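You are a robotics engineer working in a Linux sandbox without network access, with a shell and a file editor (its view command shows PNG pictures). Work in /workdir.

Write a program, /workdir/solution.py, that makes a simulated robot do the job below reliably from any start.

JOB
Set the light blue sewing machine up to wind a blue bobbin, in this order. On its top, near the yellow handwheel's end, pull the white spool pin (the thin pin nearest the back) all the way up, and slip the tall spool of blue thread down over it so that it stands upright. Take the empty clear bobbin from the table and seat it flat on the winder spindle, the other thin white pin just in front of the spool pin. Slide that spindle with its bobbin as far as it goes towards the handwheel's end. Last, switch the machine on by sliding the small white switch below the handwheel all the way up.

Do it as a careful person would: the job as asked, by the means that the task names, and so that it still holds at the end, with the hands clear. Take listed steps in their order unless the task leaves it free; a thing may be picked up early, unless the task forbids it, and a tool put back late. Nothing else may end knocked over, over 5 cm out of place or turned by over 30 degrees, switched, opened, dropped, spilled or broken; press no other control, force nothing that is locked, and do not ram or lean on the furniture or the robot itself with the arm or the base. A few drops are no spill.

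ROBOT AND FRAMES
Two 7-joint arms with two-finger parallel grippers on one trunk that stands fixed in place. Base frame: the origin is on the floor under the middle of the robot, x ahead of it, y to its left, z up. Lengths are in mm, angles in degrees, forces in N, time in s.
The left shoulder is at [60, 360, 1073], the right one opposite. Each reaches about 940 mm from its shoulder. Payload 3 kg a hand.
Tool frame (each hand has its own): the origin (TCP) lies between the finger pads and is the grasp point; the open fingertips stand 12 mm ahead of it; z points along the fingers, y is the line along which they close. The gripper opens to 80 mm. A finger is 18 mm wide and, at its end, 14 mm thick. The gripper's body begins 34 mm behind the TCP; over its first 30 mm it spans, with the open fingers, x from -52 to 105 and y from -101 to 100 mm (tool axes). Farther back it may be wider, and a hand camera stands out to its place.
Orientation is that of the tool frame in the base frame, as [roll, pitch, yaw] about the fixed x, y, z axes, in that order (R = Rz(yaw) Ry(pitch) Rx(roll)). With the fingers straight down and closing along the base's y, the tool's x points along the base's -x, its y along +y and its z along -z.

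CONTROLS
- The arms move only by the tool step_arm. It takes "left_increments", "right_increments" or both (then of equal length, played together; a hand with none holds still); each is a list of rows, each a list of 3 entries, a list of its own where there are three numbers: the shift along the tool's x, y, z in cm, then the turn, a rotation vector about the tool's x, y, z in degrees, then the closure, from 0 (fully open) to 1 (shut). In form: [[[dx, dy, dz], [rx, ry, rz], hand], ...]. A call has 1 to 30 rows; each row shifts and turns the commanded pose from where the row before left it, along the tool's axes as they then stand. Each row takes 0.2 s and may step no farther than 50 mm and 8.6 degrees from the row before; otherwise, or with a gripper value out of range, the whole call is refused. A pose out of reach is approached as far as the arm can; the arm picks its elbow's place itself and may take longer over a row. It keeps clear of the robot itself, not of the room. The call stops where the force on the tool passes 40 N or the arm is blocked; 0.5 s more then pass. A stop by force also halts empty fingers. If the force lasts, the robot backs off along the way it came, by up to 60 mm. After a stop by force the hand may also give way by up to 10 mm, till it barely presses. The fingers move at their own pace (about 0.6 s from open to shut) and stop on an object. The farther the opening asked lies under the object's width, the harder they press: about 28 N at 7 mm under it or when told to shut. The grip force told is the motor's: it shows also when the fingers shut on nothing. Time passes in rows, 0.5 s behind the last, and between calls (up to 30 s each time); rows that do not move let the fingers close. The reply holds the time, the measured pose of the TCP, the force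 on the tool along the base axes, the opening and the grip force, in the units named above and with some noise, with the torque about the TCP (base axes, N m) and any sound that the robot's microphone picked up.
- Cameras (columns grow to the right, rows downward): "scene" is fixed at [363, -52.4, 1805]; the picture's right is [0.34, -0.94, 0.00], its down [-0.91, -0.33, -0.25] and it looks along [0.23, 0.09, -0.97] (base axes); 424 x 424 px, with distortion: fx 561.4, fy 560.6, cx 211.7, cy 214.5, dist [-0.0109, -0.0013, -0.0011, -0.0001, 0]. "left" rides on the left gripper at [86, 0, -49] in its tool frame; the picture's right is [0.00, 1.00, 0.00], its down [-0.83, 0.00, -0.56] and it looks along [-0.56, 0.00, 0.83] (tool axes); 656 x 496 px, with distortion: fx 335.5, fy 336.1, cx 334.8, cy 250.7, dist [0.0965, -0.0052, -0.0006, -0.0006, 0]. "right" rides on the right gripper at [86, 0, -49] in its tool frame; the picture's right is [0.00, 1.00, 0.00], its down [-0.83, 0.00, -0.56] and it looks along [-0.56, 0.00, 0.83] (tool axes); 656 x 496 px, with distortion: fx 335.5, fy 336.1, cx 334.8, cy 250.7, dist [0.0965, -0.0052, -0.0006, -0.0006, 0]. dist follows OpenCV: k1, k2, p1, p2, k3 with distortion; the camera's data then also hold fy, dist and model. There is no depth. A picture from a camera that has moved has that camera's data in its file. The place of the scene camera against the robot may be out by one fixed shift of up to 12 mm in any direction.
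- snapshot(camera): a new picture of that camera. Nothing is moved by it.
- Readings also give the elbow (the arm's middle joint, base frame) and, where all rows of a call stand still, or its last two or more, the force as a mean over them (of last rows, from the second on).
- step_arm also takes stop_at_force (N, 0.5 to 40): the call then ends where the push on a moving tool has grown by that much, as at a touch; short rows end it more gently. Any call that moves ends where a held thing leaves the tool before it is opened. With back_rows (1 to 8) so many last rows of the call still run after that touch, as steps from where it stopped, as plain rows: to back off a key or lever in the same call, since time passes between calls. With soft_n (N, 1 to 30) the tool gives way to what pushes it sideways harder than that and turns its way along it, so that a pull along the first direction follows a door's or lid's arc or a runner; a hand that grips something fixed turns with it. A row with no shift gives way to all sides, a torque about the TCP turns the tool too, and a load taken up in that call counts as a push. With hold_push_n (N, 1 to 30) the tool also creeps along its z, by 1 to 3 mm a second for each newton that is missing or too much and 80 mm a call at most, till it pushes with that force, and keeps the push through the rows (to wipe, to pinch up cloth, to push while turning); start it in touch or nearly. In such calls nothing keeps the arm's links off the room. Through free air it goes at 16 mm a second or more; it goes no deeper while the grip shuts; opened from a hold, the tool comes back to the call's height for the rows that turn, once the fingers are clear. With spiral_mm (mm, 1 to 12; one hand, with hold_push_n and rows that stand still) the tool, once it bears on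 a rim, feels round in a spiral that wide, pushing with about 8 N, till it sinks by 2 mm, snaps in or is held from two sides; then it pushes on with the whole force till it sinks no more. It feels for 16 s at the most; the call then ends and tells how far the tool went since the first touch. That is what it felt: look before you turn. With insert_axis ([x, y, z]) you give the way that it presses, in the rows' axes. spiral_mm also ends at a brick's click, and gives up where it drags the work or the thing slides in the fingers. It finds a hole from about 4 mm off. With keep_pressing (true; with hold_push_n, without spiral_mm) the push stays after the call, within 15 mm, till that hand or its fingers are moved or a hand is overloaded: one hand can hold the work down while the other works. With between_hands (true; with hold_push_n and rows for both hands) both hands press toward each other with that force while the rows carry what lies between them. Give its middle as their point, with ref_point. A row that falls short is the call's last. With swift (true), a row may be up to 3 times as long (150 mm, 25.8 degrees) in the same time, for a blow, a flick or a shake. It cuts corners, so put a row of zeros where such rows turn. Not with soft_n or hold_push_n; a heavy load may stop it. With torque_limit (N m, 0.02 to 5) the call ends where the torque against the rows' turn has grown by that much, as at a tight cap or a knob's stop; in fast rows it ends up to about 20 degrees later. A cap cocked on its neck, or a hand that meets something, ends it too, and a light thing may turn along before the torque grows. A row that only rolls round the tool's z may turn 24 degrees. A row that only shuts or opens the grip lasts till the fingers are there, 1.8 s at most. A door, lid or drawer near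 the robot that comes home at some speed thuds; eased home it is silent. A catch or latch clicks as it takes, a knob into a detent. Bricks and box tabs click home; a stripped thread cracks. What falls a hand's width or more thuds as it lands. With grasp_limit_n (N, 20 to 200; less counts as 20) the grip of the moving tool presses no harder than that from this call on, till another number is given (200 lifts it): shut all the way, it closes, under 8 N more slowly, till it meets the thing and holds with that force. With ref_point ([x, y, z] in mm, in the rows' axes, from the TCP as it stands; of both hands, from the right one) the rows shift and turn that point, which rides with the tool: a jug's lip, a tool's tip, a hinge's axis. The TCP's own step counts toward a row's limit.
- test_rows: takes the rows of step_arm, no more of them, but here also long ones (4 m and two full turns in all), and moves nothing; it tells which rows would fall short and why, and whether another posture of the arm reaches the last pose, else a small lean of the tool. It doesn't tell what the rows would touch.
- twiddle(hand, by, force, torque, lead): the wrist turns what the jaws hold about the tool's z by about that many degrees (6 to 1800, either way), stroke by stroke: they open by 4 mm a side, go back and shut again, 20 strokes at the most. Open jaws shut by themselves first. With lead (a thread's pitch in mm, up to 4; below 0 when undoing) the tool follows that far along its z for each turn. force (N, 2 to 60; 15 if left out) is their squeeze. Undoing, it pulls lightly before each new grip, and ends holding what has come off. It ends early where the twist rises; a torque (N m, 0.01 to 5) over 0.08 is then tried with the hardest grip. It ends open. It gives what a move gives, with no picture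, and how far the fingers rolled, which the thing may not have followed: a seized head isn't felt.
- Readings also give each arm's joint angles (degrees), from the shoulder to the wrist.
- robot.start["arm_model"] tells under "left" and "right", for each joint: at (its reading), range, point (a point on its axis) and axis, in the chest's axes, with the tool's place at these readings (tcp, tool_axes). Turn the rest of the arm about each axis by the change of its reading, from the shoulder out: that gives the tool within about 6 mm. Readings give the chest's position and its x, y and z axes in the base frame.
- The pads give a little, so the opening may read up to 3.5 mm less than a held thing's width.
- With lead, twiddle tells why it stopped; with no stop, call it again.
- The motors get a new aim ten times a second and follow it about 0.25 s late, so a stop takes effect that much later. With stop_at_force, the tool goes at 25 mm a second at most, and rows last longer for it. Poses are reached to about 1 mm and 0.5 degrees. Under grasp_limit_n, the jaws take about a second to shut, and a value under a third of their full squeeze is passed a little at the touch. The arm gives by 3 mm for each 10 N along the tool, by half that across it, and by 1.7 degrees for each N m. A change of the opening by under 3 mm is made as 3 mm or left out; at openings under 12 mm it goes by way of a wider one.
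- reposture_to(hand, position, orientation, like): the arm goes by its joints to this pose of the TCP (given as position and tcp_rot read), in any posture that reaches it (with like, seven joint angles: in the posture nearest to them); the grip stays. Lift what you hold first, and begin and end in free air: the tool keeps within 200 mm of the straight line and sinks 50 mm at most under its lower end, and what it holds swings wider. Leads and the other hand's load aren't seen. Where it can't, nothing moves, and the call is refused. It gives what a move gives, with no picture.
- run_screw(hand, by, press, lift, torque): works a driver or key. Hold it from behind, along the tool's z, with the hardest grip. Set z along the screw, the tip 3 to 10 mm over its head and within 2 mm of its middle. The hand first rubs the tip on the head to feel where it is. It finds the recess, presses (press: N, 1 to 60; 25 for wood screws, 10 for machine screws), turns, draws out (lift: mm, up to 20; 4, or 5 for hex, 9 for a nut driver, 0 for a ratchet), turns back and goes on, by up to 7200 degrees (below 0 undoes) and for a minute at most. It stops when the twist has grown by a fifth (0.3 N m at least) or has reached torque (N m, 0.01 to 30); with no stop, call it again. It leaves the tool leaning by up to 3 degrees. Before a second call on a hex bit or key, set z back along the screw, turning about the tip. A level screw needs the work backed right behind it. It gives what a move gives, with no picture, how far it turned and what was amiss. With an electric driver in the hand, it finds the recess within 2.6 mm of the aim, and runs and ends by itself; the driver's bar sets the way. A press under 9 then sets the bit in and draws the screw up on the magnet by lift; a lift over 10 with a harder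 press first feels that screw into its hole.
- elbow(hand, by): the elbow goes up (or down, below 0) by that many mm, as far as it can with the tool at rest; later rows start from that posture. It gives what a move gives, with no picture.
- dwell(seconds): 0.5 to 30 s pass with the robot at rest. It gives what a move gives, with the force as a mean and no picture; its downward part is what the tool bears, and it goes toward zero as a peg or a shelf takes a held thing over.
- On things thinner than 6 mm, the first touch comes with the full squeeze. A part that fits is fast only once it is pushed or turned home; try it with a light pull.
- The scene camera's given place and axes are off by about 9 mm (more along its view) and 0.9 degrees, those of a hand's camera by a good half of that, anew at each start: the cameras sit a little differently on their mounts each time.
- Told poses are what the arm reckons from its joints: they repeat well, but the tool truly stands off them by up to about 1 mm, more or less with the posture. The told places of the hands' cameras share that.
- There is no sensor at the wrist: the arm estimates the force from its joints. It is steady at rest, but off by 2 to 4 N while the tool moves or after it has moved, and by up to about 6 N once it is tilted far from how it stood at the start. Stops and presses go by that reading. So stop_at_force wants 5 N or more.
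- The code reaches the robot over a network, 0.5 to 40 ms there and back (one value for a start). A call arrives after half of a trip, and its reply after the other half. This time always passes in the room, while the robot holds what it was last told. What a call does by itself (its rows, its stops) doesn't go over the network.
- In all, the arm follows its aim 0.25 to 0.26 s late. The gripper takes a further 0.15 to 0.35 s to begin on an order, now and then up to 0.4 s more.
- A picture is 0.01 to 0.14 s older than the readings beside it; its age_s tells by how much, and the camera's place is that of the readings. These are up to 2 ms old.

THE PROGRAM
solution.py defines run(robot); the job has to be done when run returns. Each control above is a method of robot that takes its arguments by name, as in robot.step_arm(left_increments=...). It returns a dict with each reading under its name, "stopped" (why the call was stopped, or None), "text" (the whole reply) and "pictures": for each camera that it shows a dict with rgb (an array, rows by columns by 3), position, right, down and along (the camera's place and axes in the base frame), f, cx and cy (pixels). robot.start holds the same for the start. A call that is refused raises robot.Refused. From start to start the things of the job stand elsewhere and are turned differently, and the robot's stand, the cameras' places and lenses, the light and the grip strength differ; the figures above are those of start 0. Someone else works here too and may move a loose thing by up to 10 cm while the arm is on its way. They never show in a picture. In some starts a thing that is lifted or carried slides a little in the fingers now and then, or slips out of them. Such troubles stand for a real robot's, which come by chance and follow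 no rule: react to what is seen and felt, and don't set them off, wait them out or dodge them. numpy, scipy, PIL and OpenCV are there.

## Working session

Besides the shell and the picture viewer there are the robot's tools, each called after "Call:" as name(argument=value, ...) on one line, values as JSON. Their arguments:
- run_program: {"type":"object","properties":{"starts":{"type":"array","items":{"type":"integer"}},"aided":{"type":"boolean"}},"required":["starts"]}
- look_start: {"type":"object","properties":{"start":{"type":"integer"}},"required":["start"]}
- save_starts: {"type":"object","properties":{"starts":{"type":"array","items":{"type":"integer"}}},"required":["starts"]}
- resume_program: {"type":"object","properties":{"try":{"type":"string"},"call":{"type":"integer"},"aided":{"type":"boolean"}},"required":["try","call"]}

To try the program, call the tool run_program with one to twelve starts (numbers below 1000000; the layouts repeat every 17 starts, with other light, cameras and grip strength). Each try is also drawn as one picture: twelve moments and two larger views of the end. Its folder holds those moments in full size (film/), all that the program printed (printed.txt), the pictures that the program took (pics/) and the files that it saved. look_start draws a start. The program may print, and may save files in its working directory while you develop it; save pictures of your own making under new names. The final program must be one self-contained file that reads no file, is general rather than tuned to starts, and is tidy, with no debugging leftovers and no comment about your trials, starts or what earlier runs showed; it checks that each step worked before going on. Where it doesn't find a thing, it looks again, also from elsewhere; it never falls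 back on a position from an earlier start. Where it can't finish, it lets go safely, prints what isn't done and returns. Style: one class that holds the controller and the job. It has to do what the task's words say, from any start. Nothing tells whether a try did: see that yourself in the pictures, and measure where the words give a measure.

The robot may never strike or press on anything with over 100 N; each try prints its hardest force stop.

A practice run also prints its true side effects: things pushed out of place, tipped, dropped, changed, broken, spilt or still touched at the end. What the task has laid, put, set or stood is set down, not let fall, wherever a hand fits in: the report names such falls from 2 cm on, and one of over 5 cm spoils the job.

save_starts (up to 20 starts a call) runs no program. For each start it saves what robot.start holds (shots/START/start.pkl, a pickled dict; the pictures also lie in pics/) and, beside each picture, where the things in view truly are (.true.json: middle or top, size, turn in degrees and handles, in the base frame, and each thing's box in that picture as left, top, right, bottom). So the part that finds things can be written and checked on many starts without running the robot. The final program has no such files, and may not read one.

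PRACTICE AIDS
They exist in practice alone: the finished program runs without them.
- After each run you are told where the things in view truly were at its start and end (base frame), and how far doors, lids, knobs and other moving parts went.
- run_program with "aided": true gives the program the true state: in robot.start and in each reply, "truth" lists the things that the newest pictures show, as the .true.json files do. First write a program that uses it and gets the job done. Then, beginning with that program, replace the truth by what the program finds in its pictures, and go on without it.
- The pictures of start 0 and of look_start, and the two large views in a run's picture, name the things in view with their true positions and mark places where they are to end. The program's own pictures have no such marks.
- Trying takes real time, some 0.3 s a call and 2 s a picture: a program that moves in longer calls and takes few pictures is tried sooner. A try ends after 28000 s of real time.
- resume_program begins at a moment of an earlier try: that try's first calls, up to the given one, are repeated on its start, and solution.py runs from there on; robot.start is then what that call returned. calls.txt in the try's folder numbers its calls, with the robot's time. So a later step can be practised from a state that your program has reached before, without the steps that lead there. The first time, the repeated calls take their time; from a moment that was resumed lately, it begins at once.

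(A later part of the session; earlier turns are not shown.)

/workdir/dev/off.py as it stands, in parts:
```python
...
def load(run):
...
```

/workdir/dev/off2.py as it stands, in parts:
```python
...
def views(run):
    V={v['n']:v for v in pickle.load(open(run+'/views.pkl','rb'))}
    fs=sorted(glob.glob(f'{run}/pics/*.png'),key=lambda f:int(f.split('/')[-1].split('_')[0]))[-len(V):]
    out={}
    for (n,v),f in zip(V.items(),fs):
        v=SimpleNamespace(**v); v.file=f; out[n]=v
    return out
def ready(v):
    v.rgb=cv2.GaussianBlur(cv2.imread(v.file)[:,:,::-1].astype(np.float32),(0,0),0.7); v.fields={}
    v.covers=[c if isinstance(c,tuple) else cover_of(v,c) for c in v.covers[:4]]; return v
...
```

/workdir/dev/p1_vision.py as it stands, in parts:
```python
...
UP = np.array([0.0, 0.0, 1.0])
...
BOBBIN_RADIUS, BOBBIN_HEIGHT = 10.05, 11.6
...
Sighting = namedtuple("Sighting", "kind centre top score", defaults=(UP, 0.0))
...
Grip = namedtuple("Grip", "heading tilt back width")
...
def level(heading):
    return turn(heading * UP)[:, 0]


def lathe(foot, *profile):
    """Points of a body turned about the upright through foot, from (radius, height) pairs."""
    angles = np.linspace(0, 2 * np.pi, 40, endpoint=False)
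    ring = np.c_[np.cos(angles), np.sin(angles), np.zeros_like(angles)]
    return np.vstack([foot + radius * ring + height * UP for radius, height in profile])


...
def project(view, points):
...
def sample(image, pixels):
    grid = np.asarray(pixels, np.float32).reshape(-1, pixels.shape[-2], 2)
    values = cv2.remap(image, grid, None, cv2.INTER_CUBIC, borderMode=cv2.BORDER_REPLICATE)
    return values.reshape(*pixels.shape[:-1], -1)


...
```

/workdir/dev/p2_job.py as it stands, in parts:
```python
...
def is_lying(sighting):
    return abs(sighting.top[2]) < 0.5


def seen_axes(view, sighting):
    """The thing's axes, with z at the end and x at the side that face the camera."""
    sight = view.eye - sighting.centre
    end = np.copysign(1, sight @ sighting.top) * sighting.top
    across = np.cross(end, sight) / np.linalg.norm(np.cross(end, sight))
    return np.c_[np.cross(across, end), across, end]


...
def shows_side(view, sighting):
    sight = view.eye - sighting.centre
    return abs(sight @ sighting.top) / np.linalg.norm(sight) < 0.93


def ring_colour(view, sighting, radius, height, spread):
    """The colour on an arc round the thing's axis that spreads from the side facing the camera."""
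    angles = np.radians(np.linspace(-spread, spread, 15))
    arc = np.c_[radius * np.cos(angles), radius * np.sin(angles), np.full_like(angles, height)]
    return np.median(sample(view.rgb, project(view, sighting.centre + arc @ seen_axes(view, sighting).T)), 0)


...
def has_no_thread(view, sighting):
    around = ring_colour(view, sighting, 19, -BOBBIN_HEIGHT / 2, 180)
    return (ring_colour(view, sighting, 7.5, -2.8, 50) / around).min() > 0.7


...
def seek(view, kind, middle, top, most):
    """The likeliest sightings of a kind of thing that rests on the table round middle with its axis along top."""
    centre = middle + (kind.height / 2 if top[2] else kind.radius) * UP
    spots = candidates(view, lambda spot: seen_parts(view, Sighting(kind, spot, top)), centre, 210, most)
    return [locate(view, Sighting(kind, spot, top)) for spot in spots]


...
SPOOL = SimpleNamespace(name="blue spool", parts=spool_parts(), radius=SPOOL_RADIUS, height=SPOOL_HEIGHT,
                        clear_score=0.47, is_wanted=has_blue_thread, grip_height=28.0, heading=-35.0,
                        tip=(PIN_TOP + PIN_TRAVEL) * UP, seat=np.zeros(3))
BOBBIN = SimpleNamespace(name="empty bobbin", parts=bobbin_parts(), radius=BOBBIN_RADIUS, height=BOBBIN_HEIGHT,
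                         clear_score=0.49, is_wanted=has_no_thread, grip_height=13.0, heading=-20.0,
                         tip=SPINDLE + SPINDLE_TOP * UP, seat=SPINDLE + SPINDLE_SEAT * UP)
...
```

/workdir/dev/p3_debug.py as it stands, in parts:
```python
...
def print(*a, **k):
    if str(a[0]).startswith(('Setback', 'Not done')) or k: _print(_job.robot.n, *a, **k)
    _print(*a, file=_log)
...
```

View /workdir/dev/a.png

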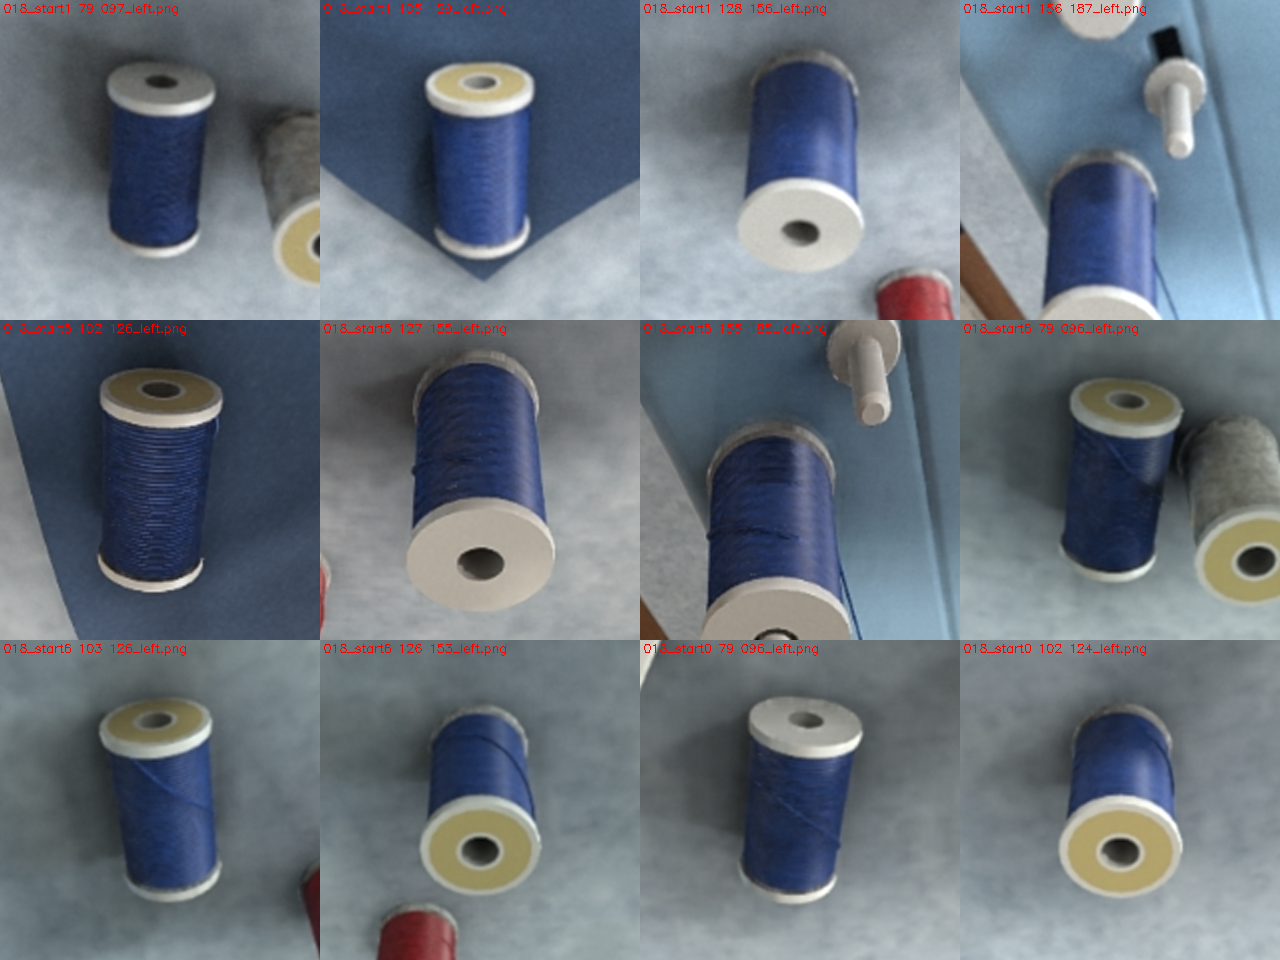

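```bash
cd /workdir; grep -E "read_table|cross|grasp|put_down" runs/018_start0/debug.txt | sed -E 's/ +/ /g; s/-> None//; s/view[0-9]+ \[[^]]*\]//' | cut -c1-230; echo; grep -E "grasp.*True|look_closely.*-> e|Setback|put_down|didn't close" runs/018_start8/debug.txt | cut -c1-130
```

```text
 43 52.9 cross [451.45 112.1 939.9 ] 0 0  
 45 53.9 read_table  None -> [] others [b(645,152,772 0.88) b(700,126,772 0.74)] clutter 730 cpu 2.3
 46 58.0 cross [621. 173.34 939.9 ] 0 0  
 48 59.1 read_table  blue spool -> [b(646,151,772 0.85)] others [b(646,151,772 0.85) b(701,126,772 0.76) b(576,190,772 0.57) e(746,208,756 0.61) w(770,141,756 0.74) w(766,81,756 0.71)] clutter 916 cpu 2.4
 50 64.3 cross [645.81 151.37 857.91] -20 2  
 59 75.2 grasp b(646,151,772 0.85) Grip(h-20 t2 b0 w26) -> True 
 73 100.1 cross [621.79 172.97 940.17] 0 0  
 75 101.2 read_table  blue spool -> [b(606,122,763 L169 0.86) b(550,272,763 L-2 0.47)] others [b(606,122,763 L169 0.86) b(749,152,772 0.73) b(575,190,772 0.58) e(745,208,756 0.60) w(765,81,756 0.76)] clutter 916 cpu 12.2
 77 115.6 cross [605.63 121.8 853.01] -5 0  
 81 119.8 cross [605.27 121.37 845.66] -10.95 -45  
 87 129.9 grasp b(605,121,763 L-11 0.81) Grip(h-11 t-45 b0 w26) -> True 
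 90 136.7 cross [619.16 102.85 850.67] -100 30  
 94 144.9 put_down 30  
 96 150.7 cross [621.79 172.97 940.17] 0 0  
 98 151.8 read_table  blue spool -> [b(621,108,772 0.86) b(550,272,763 L-1 0.46)] others [b(621,108,772 0.86) b(750,152,772 0.72) b(576,190,772 0.60) e(745,208,756 0.58) w(765,81,756 0.75)] clutter 917 cpu 11.8
100 166.5 cross [620.5 108.08 858.11] -25 2  
109 177.2 grasp b(621,108,772 0.86) Grip(h-25 t2 b0 w26) -> True 
113 184.1 cross [ 650.34 -117.1 1093.29] -34.76 2  
132 210.9 cross [620.83 173.52 940.12] 0 0  
134 212.0 read_table  empty bobbin -> [e(745,208,756 0.58) e(776,77,756 0.42)] others [b(750,152,772 0.74) b(576,190,772 0.58) e(745,208,756 0.58) w(765,81,756 0.76)] clutter 920 cpu 2.1
136 218.0 cross [745.13 207.87 844.48] -55 10  
146 230.4 grasp e(745,208,756 0.58) Grip(h-55 t10 b0 w20) -> True 
160 251.2 cross [620.83 173.52 940.12] 0 0  
162 252.3 read_table  empty bobbin -> [e(542,77,760 L67 0.66) e(815,213,756 0.52) e(598,199,760 L22 0.43)] others [b(748,146,772 0.73) b(575,190,772 0.60) e(542,77,760 L67 0.66) e(815,213,756 0.52) w(765,81,756 0.75)] clutter 905 
164 264.6 cross [541.98 76.64 850.18] -110 0  
170 277.7 cross [541.98 76.64 850.18] 70 0  
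174 283.1 cross [814.53 213.47 843.11] -10 0  
184 295.4 grasp e(815,213,756 0.52) Grip(h-10 t0 b0 w20) -> True 
188 302.2 cross [ 629.32 -93.57 1055.88] -19.55 0  

 59   73.1 grasp b(636,150,772 0.85) Grip(h-20 t3 b0 w26) -> True  
Setback: the blue spool slipped out
 88  131.2 grasp b(638,106,763 L-51 0.87) Grip(h-141 t-30 b0 w44) -> True  
 96  149.7 put_down -30 -> None  
113  189.8 grasp b(620,143,763 L30 0.79) Grip(h-150 t30 b0 w26) -> True  
121  209.0 put_down -45 -> None  
136  239.4 grasp b(643,166,772 0.82) Grip(h-20 t2 b0 w26) -> True  
173  291.6 grasp e(765,199,755 0.63) Grip(h0 t0 b0 w20) -> True  
Setback: the empty bobbin slipped out
220  382.2 look_closely e(762,81,760 L167 0.55) -> e(762,81,760 L153 0.56)  
228  394.8 grasp e(762,81,760 L153 0.56) Grip(h-27 t30 b0 w20) -> True  
235  408.1 put_down -45 -> None  
Setback: the left arm can't reach its aim
Setback: the empty bobbin wasn't found within reach
  ! grasp e(437,-151,755 0.59) Grip(h5 t5 b0 w20) the fingers didn't close on the empty bobbin
Setback: the fingers didn't close on the empty bobbin
  ! grasp e(498,-158,755 0.63) Grip(h25 t5 b0 w20) the fingers didn't close on the empty bobbin
Setback: the fingers didn't close on the empty bobbin
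Setback: the left arm can't reach its aim
```

```bash
cd /workdir; cat > dev/t13.py <<'E'
exec(open('dev/off2.py').read())
import re,sys
from multiprocessing import Pool
def nums(s): return np.array(re.findall(r'-?\d+\.?\d*',s),float)
def job(a):
    run,n,middle,truth=a; v=ready(views(run)[n]); out=[]
    seen=seek(v,BOBBIN,middle,UP,8)
    for h in range(0,180,15): seen+=seek(v,BOBBIN,middle,level(h),2)
    return [(run,n,s.centre,s.top,s.score,truth) for s in seen if s.score>0.4]
jobs=[]
for run in sorted(glob.glob('runs/01[78]_*')):
    lines=open(run+'/debug.txt').read().split('\n'); k=0
    for i,l in enumerate(lines):
        m=re.search(r'read_table view(\d+) \[(.*?)\] empty',l)
        if m:
            g=[x for x in lines[i:] if re.search(r'grasp e.*True',x)]
            truth=nums(g[0].split('e(')[1])[:2] if g else np.zeros(2)
            if run.endswith('018_start8') and int(m[1])>180: truth=np.array([1062,-46])
            k+=1
            if k>1 and k<24: jobs.append((run,int(m[1]),nums(m[2]),truth))
print(len(jobs))
with Pool(2) as p: R=sum(p.map(job,jobs),[])
pickle.dump(R,open('dev/cands.pkl','wb')); print(len(R))
E
OMP_NUM_THREADS=1 timeout 570 python3 dev/t13.py; ls runs | tr '\n' ' '
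```

```text
52
630
002_start0 003_start0 004_start0 005_start1 005_start11 005_start9 006_start0 007_start0 008_start0 009_start0 010_start1 010_start2 010_start3 010_start4 011_start10 011_start12 011_start13 011_start14 011_start15 011_start16 011_start26 011_start28 011_start5 011_start6 011_start7 011_start8 012_start0 013_start0 013_start15 013_start7 014_start0 014_start6 015_start10 015_start13 015_start14 015_start15 015_start16 015_start28 015_start4 015_start7 016_start13 016_start14 016_start17 016_start18 016_start19 016_start20 016_start21 016_start22 017_start0 017_start1 017_start2 017_start3 017_start5 017_start6 017_start8 017_start9 018_start0 018_start1 018_start2 018_start3 018_start5 018_start6 018_start8 018_start9 
```

```bash
cd /workdir; cat > dev/t14.py <<'E'
exec(open('dev/off2.py').read())
R=pickle.load(open('dev/cands.pkl','rb')); cache={}
def feats(v,s):
    A=seen_axes(v,s)
    body=lathe(0,*product((1,3,5,7,9),(-4.5,0,4.5)))
    c=sample(v.rgb,project(v,s.centre+body@A.T))
    around=ring_colour(v,s,19,-BOBBIN_HEIGHT/2,180)
    r=(c/around); 
    return np.percentile(r.min(1),10),np.percentile(r.min(1),3),np.median(r.mean(1)),np.percentile(r.max(1)/r.min(1),90)
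rows=[]
for run,n,c,top,sc,truth in R:
    if (run,n) not in cache: cache={(run,n):ready(views(run)[n])}
    v=cache[run,n]; s=Sighting(BOBBIN,c,top,sc); d=np.linalg.norm(c[:2]-truth)
    if shows_side(v,s) and (has_no_thread(v,s) or d<9): rows.append((d<9,run[5:],n,c,is_lying(s),sc,feats(v,s),has_no_thread(v,s)))
best={}
for r in rows:
    k=(r[0],r[1],r[2],r[4],tuple(np.round(r[3][:2]/40)) if not r[0] else 0)
    if k not in best or best[k][5]<r[5]: best[k]=r
for r in sorted(best.values(),key=lambda r:(r[0],r[4],-r[5])):
    if r[0] or r[5]>0.47: print('TRUE ' if r[0] else 'false',r[1][2:],r[2],r[3].round()[:2],'L' if r[4] else 'S','%.2f'%r[5],np.array(r[6]),'' if r[7] else 'REJ')
E
python3 dev/t14.py
```

```text
false 8_start8 475 [779. 130.] S 0.71 [0.96 0.65 1.43 1.07] 
false 8_start8 383 [ 435. -147.] S 0.61 [0.96 0.9  1.04 1.01] 
false 8_start8 347 [ 437. -150.] S 0.60 [1.2  1.12 1.36 1.04] 
false 8_start8 347 [ 498. -158.] S 0.58 [1.53 1.47 1.67 1.03] 
false 8_start8 347 [742. -47.] S 0.54 [1.14 0.79 1.46 1.44] 
false 8_start9 187 [ 757. -116.] S 0.52 [1.2  1.07 1.41 1.09] 
false 8_start8 521 [557.  85.] S 0.50 [1.34 1.03 1.54 1.17] 
false 8_start8 347 [ 543. -105.] S 0.49 [0.97 0.93 1.06 1.02] 
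false 8_start8 485 [552.  83.] S 0.48 [1.41 1.19 1.85 1.15] 
false 8_start9 187 [ 727. -116.] S 0.48 [1.28 1.09 1.47 1.1 ] 
false 8_start8 320 [704. 512.] S 0.48 [0.9  0.83 1.09 1.35] 
false 8_start8 485 [ 543. -103.] S 0.47 [0.91 0.86 0.97 1.05] 
false 8_start9 183 [534.  20.] L 0.78 [0.65 0.63 1.03 1.01] 
false 8_start8 292 [524.  77.] L 0.78 [0.6  0.57 1.07 1.03] 
false 8_start9 183 [525.  26.] L 0.78 [0.67 0.64 1.06 1.02] 
false 8_start8 368 [536.  40.] L 0.77 [0.61 0.58 1.04 1.02] 
false 8_start8 347 [734. -48.] L 0.76 [1.06 0.71 1.65 1.58] 
false 8_start8 292 [523.  55.] L 0.74 [0.63 0.59 1.14 1.02] 
false 7_start8 141 [536.  68.] L 0.68 [0.55 0.53 1.04 1.05] 
false 8_start1 189 [540. -23.] L 0.68 [0.59 0.55 1.01 1.04] 
false 8_start8 239 [537.  68.] L 0.68 [0.56 0.54 1.03 1.06] 
false 8_start8 320 [537.  79.] L 0.67 [0.59 0.53 1.01 1.04] 
false 7_start0 145 [542.  77.] L 0.67 [0.57 0.54 1.03 1.04] 
false 7_start0 145 [540.  78.] L 0.67 [0.57 0.54 1.03 1.04] 
false 8_start8 190 [540.  78.] L 0.67 [0.53 0.52 1.01 1.06] 
false 8_start8 190 [541.  77.] L 0.66 [0.54 0.52 1.02 1.06] 
false 8_start0 162 [542.  77.] L 0.66 [0.55 0.51 1.   1.05] 
false 8_start8 320 [540.  77.] L 0.66 [0.58 0.53 1.   1.04] 
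false 7_start6 138 [541.  75.] L 0.65 [0.57 0.53 1.02 1.04] 
false 7_start8 141 [541.  76.] L 0.65 [0.54 0.53 1.04 1.06] 
false 8_start6 210 [542.  75.] L 0.64 [0.58 0.53 1.02 1.03] 
false 7_start1 138 [543. -24.] L 0.64 [0.61 0.56 1.01 1.02] 
false 8_start6 187 [539.  77.] L 0.64 [0.57 0.53 1.02 1.04] 
false 8_start8 383 [ 484. -152.] L 0.64 [1.14 1.06 1.21 1.01] 
false 8_start8 383 [ 430. -145.] L 0.63 [1.05 0.97 1.14 1.02] 
false 8_start8 415 [505. 688.] L 0.62 [1.05 1.03 1.27 1.15] 
false 8_start6 187 [542.  75.] L 0.62 [0.58 0.53 1.02 1.03] 
false 8_start9 187 [769.  89.] L 0.59 [0.84 0.57 1.39 1.05] 
false 8_start9 187 [764.  29.] L 0.59 [0.78 0.48 1.54 1.2 ] 
false 8_start8 521 [ 498. -140.] L 0.58 [1.74 1.64 1.92 1.03] 
false 7_start0 171 [766. 142.] L 0.58 [0.69 0.41 1.11 1.21] 
false 8_start8 239 [585. 128.] L 0.58 [0.95 0.9  1.21 1.05] 
false 8_start8 262 [520.  47.] L 0.58 [0.95 0.82 1.01 1.01] 
false 8_start2 187 [760. -17.] L 0.58 [0.55 0.34 1.02 1.68] 
false 7_start0 171 [761.  83.] L 0.56 [0.54 0.34 1.03 1.68] 
false 7_start8 167 [762.  81.] L 0.55 [0.53 0.24 1.09 1.61] 
false 8_start8 216 [762.  80.] L 0.55 [0.51 0.22 1.1  1.56] 
false 8_start8 500 [498. 122.] L 0.54 [1.16 1.12 1.42 1.08] 
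false 8_start8 500 [551.  89.] L 0.54 [1.12 0.95 1.29 1.04] 
false 8_start8 485 [555.  88.] L 0.53 [1.   0.78 1.27 1.03] 
false 8_start9 228 [769.  90.] L 0.53 [0.99 0.37 1.53 1.05] 
false 8_start8 359 [780. 130.] L 0.53 [0.89 0.52 1.57 1.1 ] 
false 8_start2 187 [765.  42.] L 0.52 [0.66 0.47 1.07 1.19] 
false 8_start5 227 [810.  33.] L 0.52 [0.49 0.28 1.02 1.81] 
false 8_start8 262 [500.  61.] L 0.52 [0.9  0.71 0.98 1.01] 
false 7_start2 150 [760. -17.] L 0.52 [0.55 0.37 1.02 1.67] 
false 8_start8 415 [347. 672.] L 0.52 [0.73 0.65 1.06 1.77] 
false 8_start8 415 [336. 658.] L 0.52 [0.56 0.42 1.18 1.54] 
false 8_start5 190 [811.  32.] L 0.51 [0.59 0.33 1.06 1.58] 
false 8_start8 320 [740. 136.] L 0.51 [0.99 0.91 1.09 1.03] 
false 8_start8 347 [648. -28.] L 0.51 [0.43 0.37 0.98 1.7 ] 
false 7_start9 136 [548.  34.] L 0.51 [0.56 0.53 1.   1.02] 
false 7_start3 157 [762.  34.] L 0.51 [0.59 0.41 1.03 1.52] 
false 8_start1 189 [812. 188.] L 0.50 [1.01 0.75 1.05 1.02] 
false 8_start8 347 [ 496. -155.] L 0.50 [1.08 1.02 1.15 1.02] 
false 8_start8 475 [530. -64.] L 0.50 [1.   0.9  1.05 1.02] 
false 8_start5 227 [815.  91.] L 0.50 [0.58 0.34 1.05 1.31] 
false 8_start8 500 [ 483. -103.] L 0.50 [0.94 0.84 1.04 1.01] 
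false 8_start8 320 [401. 263.] L 0.49 [0.78 0.75 1.05 1.26] 
false 8_start8 485 [545. -99.] L 0.49 [0.98 0.91 1.05 1.02] 
false 7_start2 150 [765.  42.] L 0.49 [0.7  0.47 1.08 1.16] 
false 7_start8 167 [767. 139.] L 0.49 [0.45 0.19 1.   1.42] 
false 8_start8 409 [651. 697.] L 0.48 [0.73 0.64 1.05 1.24] 
false 8_start8 521 [ 541. -121.] L 0.48 [0.91 0.87 1.07 1.02] 
false 8_start8 365 [784. 470.] L 0.48 [0.71 0.66 1.1  2.28] 
false 8_start8 262 [504.  61.] L 0.48 [0.56 0.54 1.1  1.04] 
false 8_start8 383 [516. 123.] L 0.48 [1.21 1.03 1.45 1.12] 
false 8_start8 406 [644. 669.] L 0.48 [0.96 0.92 1.08 1.03] 
false 8_start8 368 [515.  66.] L 0.48 [0.88 0.78 1.34 1.03] 
false 8_start8 412 [728. 640.] L 0.47 [0.56 0.45 1.   1.73] 
false 8_start8 521 [ 384. -124.] L 0.47 [0.93 0.84 1.01 1.01] 
false 7_start3 157 [766. 358.] L 0.47 [0.94 0.86 1.05 1.2 ] 
false 8_start8 320 [387. 258.] L 0.47 [0.88 0.84 1.03 1.31] 
TRUE  8_start6 210 [623. 138.] S 0.85 [1.01 0.88 1.42 1.1 ] 
TRUE  7_start8 167 [686. 165.] S 0.84 [1.   0.83 1.45 1.08] 
TRUE  8_start2 187 [670. 192.] S 0.82 [0.94 0.91 1.78 2.41] 
TRUE  8_start5 227 [768. 153.] S 0.75 [1.1  1.   1.39 1.05] 
TRUE  8_start1 189 [647. -13.] S 0.75 [1.13 1.09 1.29 1.08] 
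TRUE  7_start0 171 [741. 208.] S 0.75 [1.08 1.02 1.36 1.08] 
TRUE  8_start6 187 [673.  -6.] S 0.75 [0.97 0.91 1.1  1.07] 
TRUE  7_start2 150 [746. 117.] S 0.74 [1.09 1.02 1.36 1.08] 
TRUE  7_start3 157 [766. 159.] S 0.74 [1.13 1.06 1.42 1.08] 
TRUE  7_start5 156 [805. 125.] S 0.73 [1.1  1.01 1.4  1.08] 
TRUE  8_start9 187 [822. 113.] S 0.70 [0.95 0.88 1.25 1.05] 
TRUE  7_start6 138 [696.  97.] S 0.67 [0.97 0.91 1.12 1.06] 
TRUE  8_start9 228 [730. 214.] S 0.67 [0.8  0.77 1.49 2.41] 
TRUE  7_start1 138 [693. -28.] S 0.65 [1.   0.96 1.12 1.06] 
TRUE  7_start8 141 [686. 165.] S 0.65 [0.95 0.89 1.18 1.06] 
TRUE  8_start2 174 [670. 192.] S 0.62 [0.79 0.75 1.37 2.25] 
TRUE  7_start2 137 [745. 117.] S 0.61 [0.86 0.8  1.05 1.06] 
TRUE  7_start5 143 [804. 125.] S 0.61 [0.87 0.8  1.05 1.05] 
TRUE  7_start9 136 [764. 131.] S 0.60 [0.86 0.79 1.04 1.06] 
TRUE  7_start3 144 [766. 159.] S 0.59 [0.87 0.81 1.05 1.07] 
TRUE  8_start5 214 [767. 153.] S 0.58 [0.88 0.81 1.07 1.05] 
TRUE  7_start0 145 [741. 209.] S 0.56 [0.86 0.79 1.03 1.04] 
TRUE  8_start9 215 [730. 215.] S 0.53 [0.77 0.72 1.12 1.61] 
TRUE  8_start0 162 [815. 213.] S 0.52 [0.83 0.76 1.   1.05] 
TRUE  8_start5 190 [772.  82.] S 0.51 [0.95 0.81 1.41 1.32] 
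TRUE  8_start5 187 [771.  81.] S 0.44 [0.53 0.47 1.12 2.04] REJ
TRUE  8_start6 187 [670.  -3.] L 0.75 [1.06 1.   1.2  1.07] 
TRUE  7_start2 137 [741. 116.] L 0.65 [0.88 0.83 1.07 1.06] 
TRUE  7_start5 143 [799. 125.] L 0.63 [0.9  0.84 1.08 1.07] 
TRUE  7_start6 138 [693.  98.] L 0.62 [0.96 0.9  1.11 1.06] 
TRUE  7_start1 138 [690. -26.] L 0.62 [0.98 0.94 1.08 1.04] 
TRUE  8_start2 174 [668. 189.] L 0.62 [0.79 0.75 1.3  2.  ] 
TRUE  8_start5 214 [764. 152.] L 0.61 [0.88 0.81 1.07 1.06] 
TRUE  7_start0 145 [737. 208.] L 0.60 [0.87 0.81 1.06 1.06] 
TRUE  7_start3 144 [761. 158.] L 0.60 [0.85 0.8  1.03 1.05] 
TRUE  8_start9 215 [726. 212.] L 0.60 [0.76 0.73 1.14 1.75] 
TRUE  7_start2 150 [744. 117.] L 0.59 [1.08 1.   1.35 1.09] 
TRUE  7_start0 171 [740. 208.] L 0.58 [1.05 0.98 1.33 1.06] 
TRUE  8_start1 189 [645. -12.] L 0.57 [1.05 0.99 1.2  1.07] 
TRUE  7_start9 136 [759. 130.] L 0.57 [0.87 0.82 1.06 1.06] 
TRUE  8_start9 187 [821. 112.] L 0.56 [0.92 0.83 1.18 1.03] 
TRUE  7_start3 157 [765. 158.] L 0.56 [1.1  1.01 1.38 1.06] 
TRUE  8_start6 210 [621. 138.] L 0.55 [1.02 0.87 1.48 1.1 ] 
TRUE  8_start2 187 [669. 190.] L 0.55 [0.99 0.93 1.82 2.26] 
TRUE  8_start5 227 [766. 153.] L 0.54 [1.07 0.96 1.34 1.02] 
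TRUE  7_start8 141 [683. 165.] L 0.54 [0.97 0.89 1.17 1.05] 
TRUE  7_start8 167 [685. 164.] L 0.54 [1.06 0.87 1.55 1.08] 
TRUE  7_start5 156 [802. 124.] L 0.53 [1.03 0.92 1.3  1.07] 
TRUE  8_start8 359 [1067.  -47.] L 0.50 [0.88 0.84 1.76 1.29] 
TRUE  8_start5 187 [771.  83.] L 0.47 [0.87 0.55 1.19 1.44] 
TRUE  8_start9 228 [728. 213.] L 0.43 [0.8  0.75 1.49 2.47] 
TRUE  8_start0 162 [811. 212.] L 0.43 [0.89 0.82 1.06 1.06] 
TRUE  8_start5 190 [772.  84.] L 0.41 [0.96 0.88 1.21 1.15] 
```

```bash
cd /workdir; grep -E "fit locate" runs/018_start8/debug.txt | awk '$NF>0.52' | sed -E 's/ +/ /g' | cut -c13-90 | tail -22; grep -B3 "can't reach" runs/018_start8/debug.txt | cut -c1-150; grep EVENT runs/018_start8/debug.txt
```

```text
pic 55 [635.78 149.4 771.7 -0. ] 0.77
pic 79 [638.48 106.33 762.64 0.05] 0.87
pic 104 [619.65 142.6 762.74 -0.09] 0.79
pic 129 [642.77 165.88 771.69 -0. ] 0.83
pic 132 [642.9 165.97 771.73 -0. ] 0.81
pic 157 [ 650.67 -117.91 1007.91 0. ] 0.70
pic 165 [765.71 198.73 755.42 -0. ] 0.76
pic 168 [765.7 198.77 755.48 0. ] 0.85
pic 220 [762.14 81.15 759.67 -13.57] 0.56
pic 351 [ 435.03 -151.68 755.4 0. ] 0.53
pic 443 [595.22 124. 759.8 0.64] 0.64
pic 480 [780.09 130.02 755.47 -0. ] 0.68
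pic 684 [ 434.3 -146.79 755.48 -0. ] 0.55
pic 696 [780.01 129.95 755.46 -0. ] 0.68
pic 806 [594.79 123.83 759.78 0.68] 0.63
pic 980 [ 435.34 -147.54 755.42 0. ] 0.53
pic 1178 [ 434.19 -147.05 755.47 -0. ] 0.55
pic 1266 [594.96 123.83 759.8 1.35] 0.64
pic 1270 [593.04 123.81 759.79 2.46] 0.56
pic 1304 [ 496.59 -162.7 755.43 0. ] 0.58
pic 1445 [ 487.43 -130.81 755.47 -0. ] 0.54
pic 1677 [593.29 123.99 759.78 2.87] 0.53
557 1120.2 look_closely e(569,191,760 L48 0.50) -> None  
559 1123.3 cross [549.66 305.49 939.65] -150 0 -> None  
561 1124.3 read_table view561 [508.53 281.74 749.65] empty bobbin -> [e(273,271,760 L175 0.50) e(500,112,755 0.47) e(574,193,755 0.46) e(507,69,755 0.
  ! cross [272.99 270.93 849.74] -5 0 the left arm can't reach its aim
  ! look_closely e(273,271,760 L175 0.50) the left arm can't reach its aim
Setback: the left arm can't reach its aim
--
1746 3785.1 cross [402.87 247.68 849.69] -125 0 -> None  
      fit locate pic 1748 [406.01 236.05 759.7    1.53] 0.23
1748 3786.1 look_closely e(403,248,760 L56 0.60) -> None  
  ! cross [275.46 480.6  849.69] -20 0 the left arm can't reach its aim
  ! look_closely e(275,481,760 L165 0.49) the left arm can't reach its aim
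Setback: the left arm can't reach its aim
EVENT test thud 0.41014899609574185 [635.  148.7 925.3]
 64 step_arm EVENT thud None
EVENT test thud 1.1007012327773587 [ 751.8  169.7 1056.4]
179 step_arm EVENT thud None
```

```bash
cd /workdir; python3 dev/show.py runs/018_start8 4 320 1.5 220 351 443 480 1304 1445 r561,328,248 r359,328,248
```

```text
(no output)
```

View /workdir/dev/a.png

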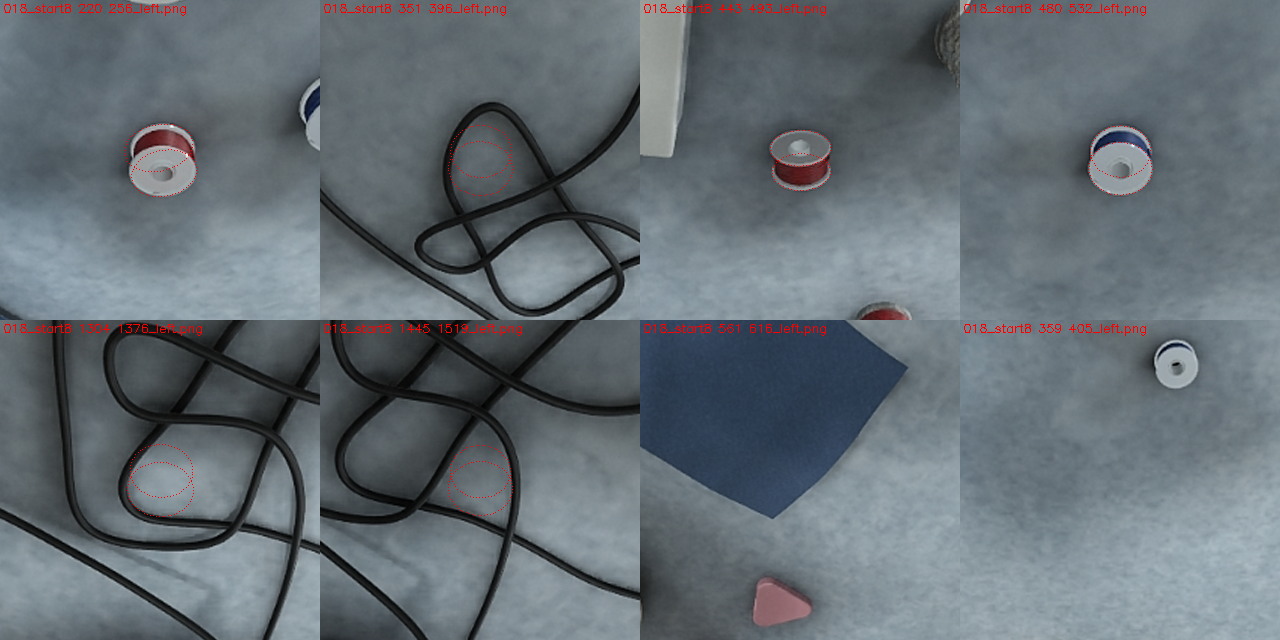

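```bash
cd /workdir; cat > dev/t15.py <<'E'
exec(open('dev/off2.py').read())
import re
def nums(s): return np.array(re.findall(r'-?\d+\.?\d*',s),float)
def dark(v,s):
    body=lathe(0,*product((1,3,5,7,9),(-4.5,0,4.5)))
    c=sample(v.rgb,project(v,s.centre+body@seen_axes(v,s).T))
    return np.percentile((c/ring_colour(v,s,19,-BOBBIN_HEIGHT/2,180)).min(1),3)
def yellow(v,s):
    A=seen_axes(v,s); face=lathe(0,*product((6,7.5,9),[22])); c=sample(v.rgb,project(v,s.centre+face@A.T))
    rim=ring_colour(v,s,12.95,20.7,50)
    r=c[:,2]/c[:,0]/(rim[2]/rim[0]); c2=ring_colour(v,s,11.8,22,180); r2=c[:,2]/c[:,0]/(c2[2]/c2[0])
    return np.percentile(r,25),np.percentile(r2,25)
S={'b':[],'e':[]}
for run in sorted(glob.glob('runs/01[5-8]_*')):
    V=views(run); locs=[]
    for line in open(run+'/debug.txt'):
        m=re.search(r'fit locate pic (\d+) \[(.*)\] (.*)',line)
        if m: locs.append((int(m[1]),nums(m[2]),float(m[3])))
        m=re.search(r'grasp (\w)\((.*?)\) Grip.* True',line)
        if m and 'L' not in m[2]:
            n,c,sc=locs[-2]; v=ready(V[n]); s=Sighting(SPOOL if m[1]=='b' else BOBBIN,c[:3])
            S[m[1]].append((sc,locs[-1][2],*((dark(v,s),) if m[1]=='e' else yellow(v,s))))
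        m=re.search(r'look_closely .*-> b\((.*?) L(-?\d+)',line)
        if m:
            n,c,sc=locs[-1]; v=ready(V[n]); s=Sighting(SPOOL,c[:3],level(float(m[2]))); print(run,n,sc,np.array(yellow(v,s)))
for k in S:
    a=np.array(S[k]); print(k,len(a))
    for col in a.T: print('  ',np.sort(col)[:7],np.sort(col)[-5:])
E
python3 dev/t15.py
```

```text
runs/018_start0 79 0.81 [1.03 0.99]
runs/018_start1 79 0.82 [1.   0.97]
runs/018_start1 105 0.76 [0.71 0.73]
runs/018_start2 79 0.92 [0.68 0.68]
runs/018_start5 102 0.78 [0.69 0.74]
runs/018_start6 79 0.74 [0.68 0.7 ]
runs/018_start6 103 0.79 [0.66 0.7 ]
runs/018_start8 79 0.87 [1.03 0.97]
runs/018_start8 104 0.79 [1.03 0.99]
runs/018_start9 78 0.86 [1.02 0.99]
runs/018_start9 105 0.72 [0.68 0.72]
b 55
   [0.73 0.73 0.74 0.74 0.74 0.75 0.76] [0.86 0.87 0.88 0.88 0.88]
   [0.62 0.65 0.66 0.67 0.67 0.68 0.69] [0.81 0.81 0.83 0.84 0.85]
   [0.56 0.58 0.59 0.59 0.59 0.59 0.59] [0.64 0.65 0.65 0.95 0.97]
   [0.64 0.64 0.65 0.65 0.65 0.65 0.65] [0.7  0.7  0.7  0.99 1.  ]
e 46
   [0.73 0.73 0.73 0.74 0.74 0.75 0.75] [0.84 0.84 0.85 0.85 0.87]
   [0.71 0.82 0.82 0.82 0.82 0.83 0.83] [0.87 0.87 0.87 0.87 0.89]
   [0.95 0.97 1.   1.01 1.01 1.01 1.05] [1.38 1.39 1.41 1.42 1.46]
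```

```bash
cd /workdir; python3 - <<'E'
import json,glob
seen={}
for f in glob.glob('shots/*/pics/*.true.json')+glob.glob('start0/pics/*.true.json'):
    T=json.load(open(f))['things']; pin=[t for t in T if t['name']=='spool pin seat']
    for t in T:
        if 'size' in t and 'centre' in t and pin: seen.setdefault(t['name'],set()).add((t['centre'][0]-pin[0]['top'][0],t['centre'][1]-pin[0]['top'][1],*t['size']))
for k,v in seen.items(): print(k,len(v),sorted(v)[:3])
E
python3 - <<'E'
import cv2
cv2.imwrite('/workdir/dev/a.png',cv2.resize(cv2.imread('/workdir/runs/018_start8/film.png'),None,fx=0.8,fy=0.8,interpolation=cv2.INTER_AREA))
E
```

```text
thread spool 11 [(-75.0, 307.0, 26.0, 26.0, 44.0), (-32.0, 278.0, 26.0, 26.0, 44.0), (-29.0, 276.0, 26.0, 26.0, 44.0)]
empty bobbin 17 [(85.0, 297.0, 20.0, 20.0, 12.0), (90.0, 294.0, 20.0, 20.0, 12.0), (90.0, 331.0, 20.0, 20.0, 12.0)]
sewing machine 1 [(77.0, 30.0, 272.0, 109.0, 251.0)]
power plug 1 [(-70.0, 10.0, 10.0, 10.0, 20.0)]
pedal plug 1 [(-68.0, 52.0, 10.0, 25.0, 16.0)]
wound bobbin 1 [(120.0, 257.0, 20.0, 20.0, 12.0)]
foot pedal 1 [(-144.0, 180.0, 74.0, 116.0, 22.0)]
```

View /workdir/dev/a.png

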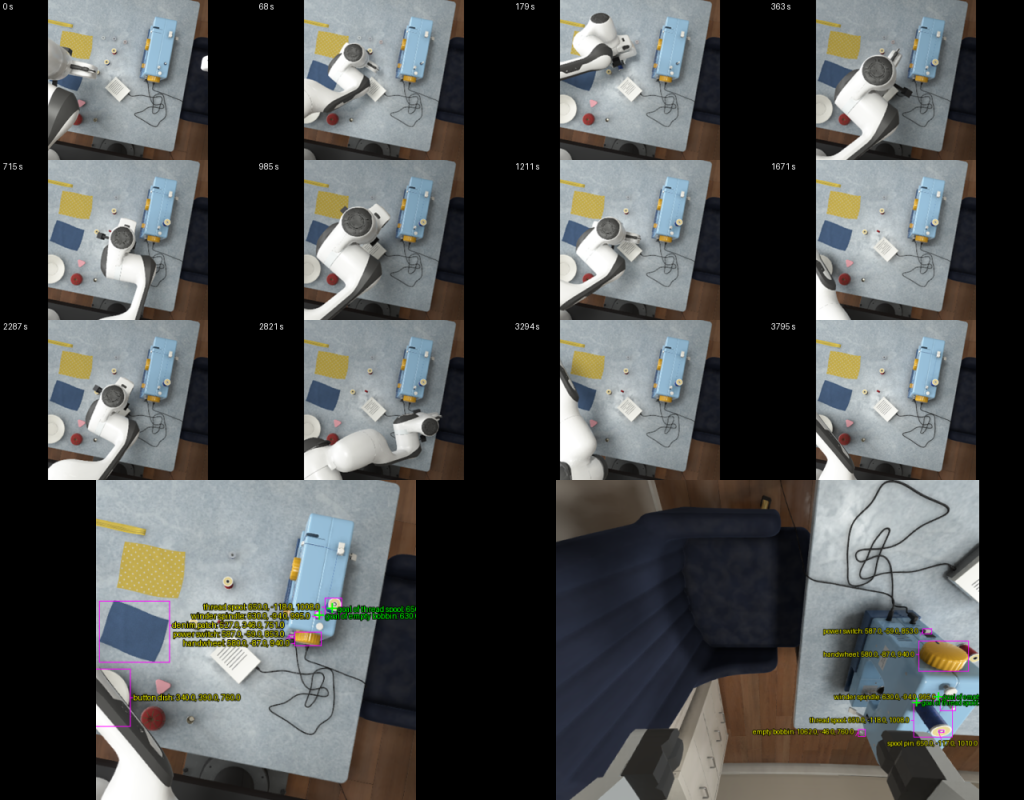

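```bash
cd /workdir; python3 dev/show.py runs/018_start8 2 560 0.85 r415,328,248 r430,328,248 r455,328,248 r423,328,248; grep -E "^4(1[3-9]|2[0-9]|30|5[0-5]) " runs/018_start8/debug.txt | cut -c1-110
```

```text
413  815.1 cross [300.02 460.84 939.65] 0 0 -> None  
415  816.1 read_table view415 [347.52 460.84 749.65] empty bobbin -> [e(505,688,760 L61 0.62) e(336,658,760 L1
417  826.0 cross [504.72 687.74 849.66] 55 0 -> None  
421  834.7 cross [504.72 687.74 849.66] -125 0 -> None  
423  835.7 look_closely e(505,688,760 L61 0.62) -> None  
424  840.5 cross [335.69 657.72 849.69] -5 0 -> None  
428  848.0 cross [335.69 657.72 849.69] -170 0 -> None  
430  849.0 look_closely e(336,658,760 L171 0.55) -> None  
453  902.3 cross [346.59 671.49 849.7 ] -65 0 -> None  
455  903.3 look_closely e(347,671,760 L115 0.52) -> None  
```

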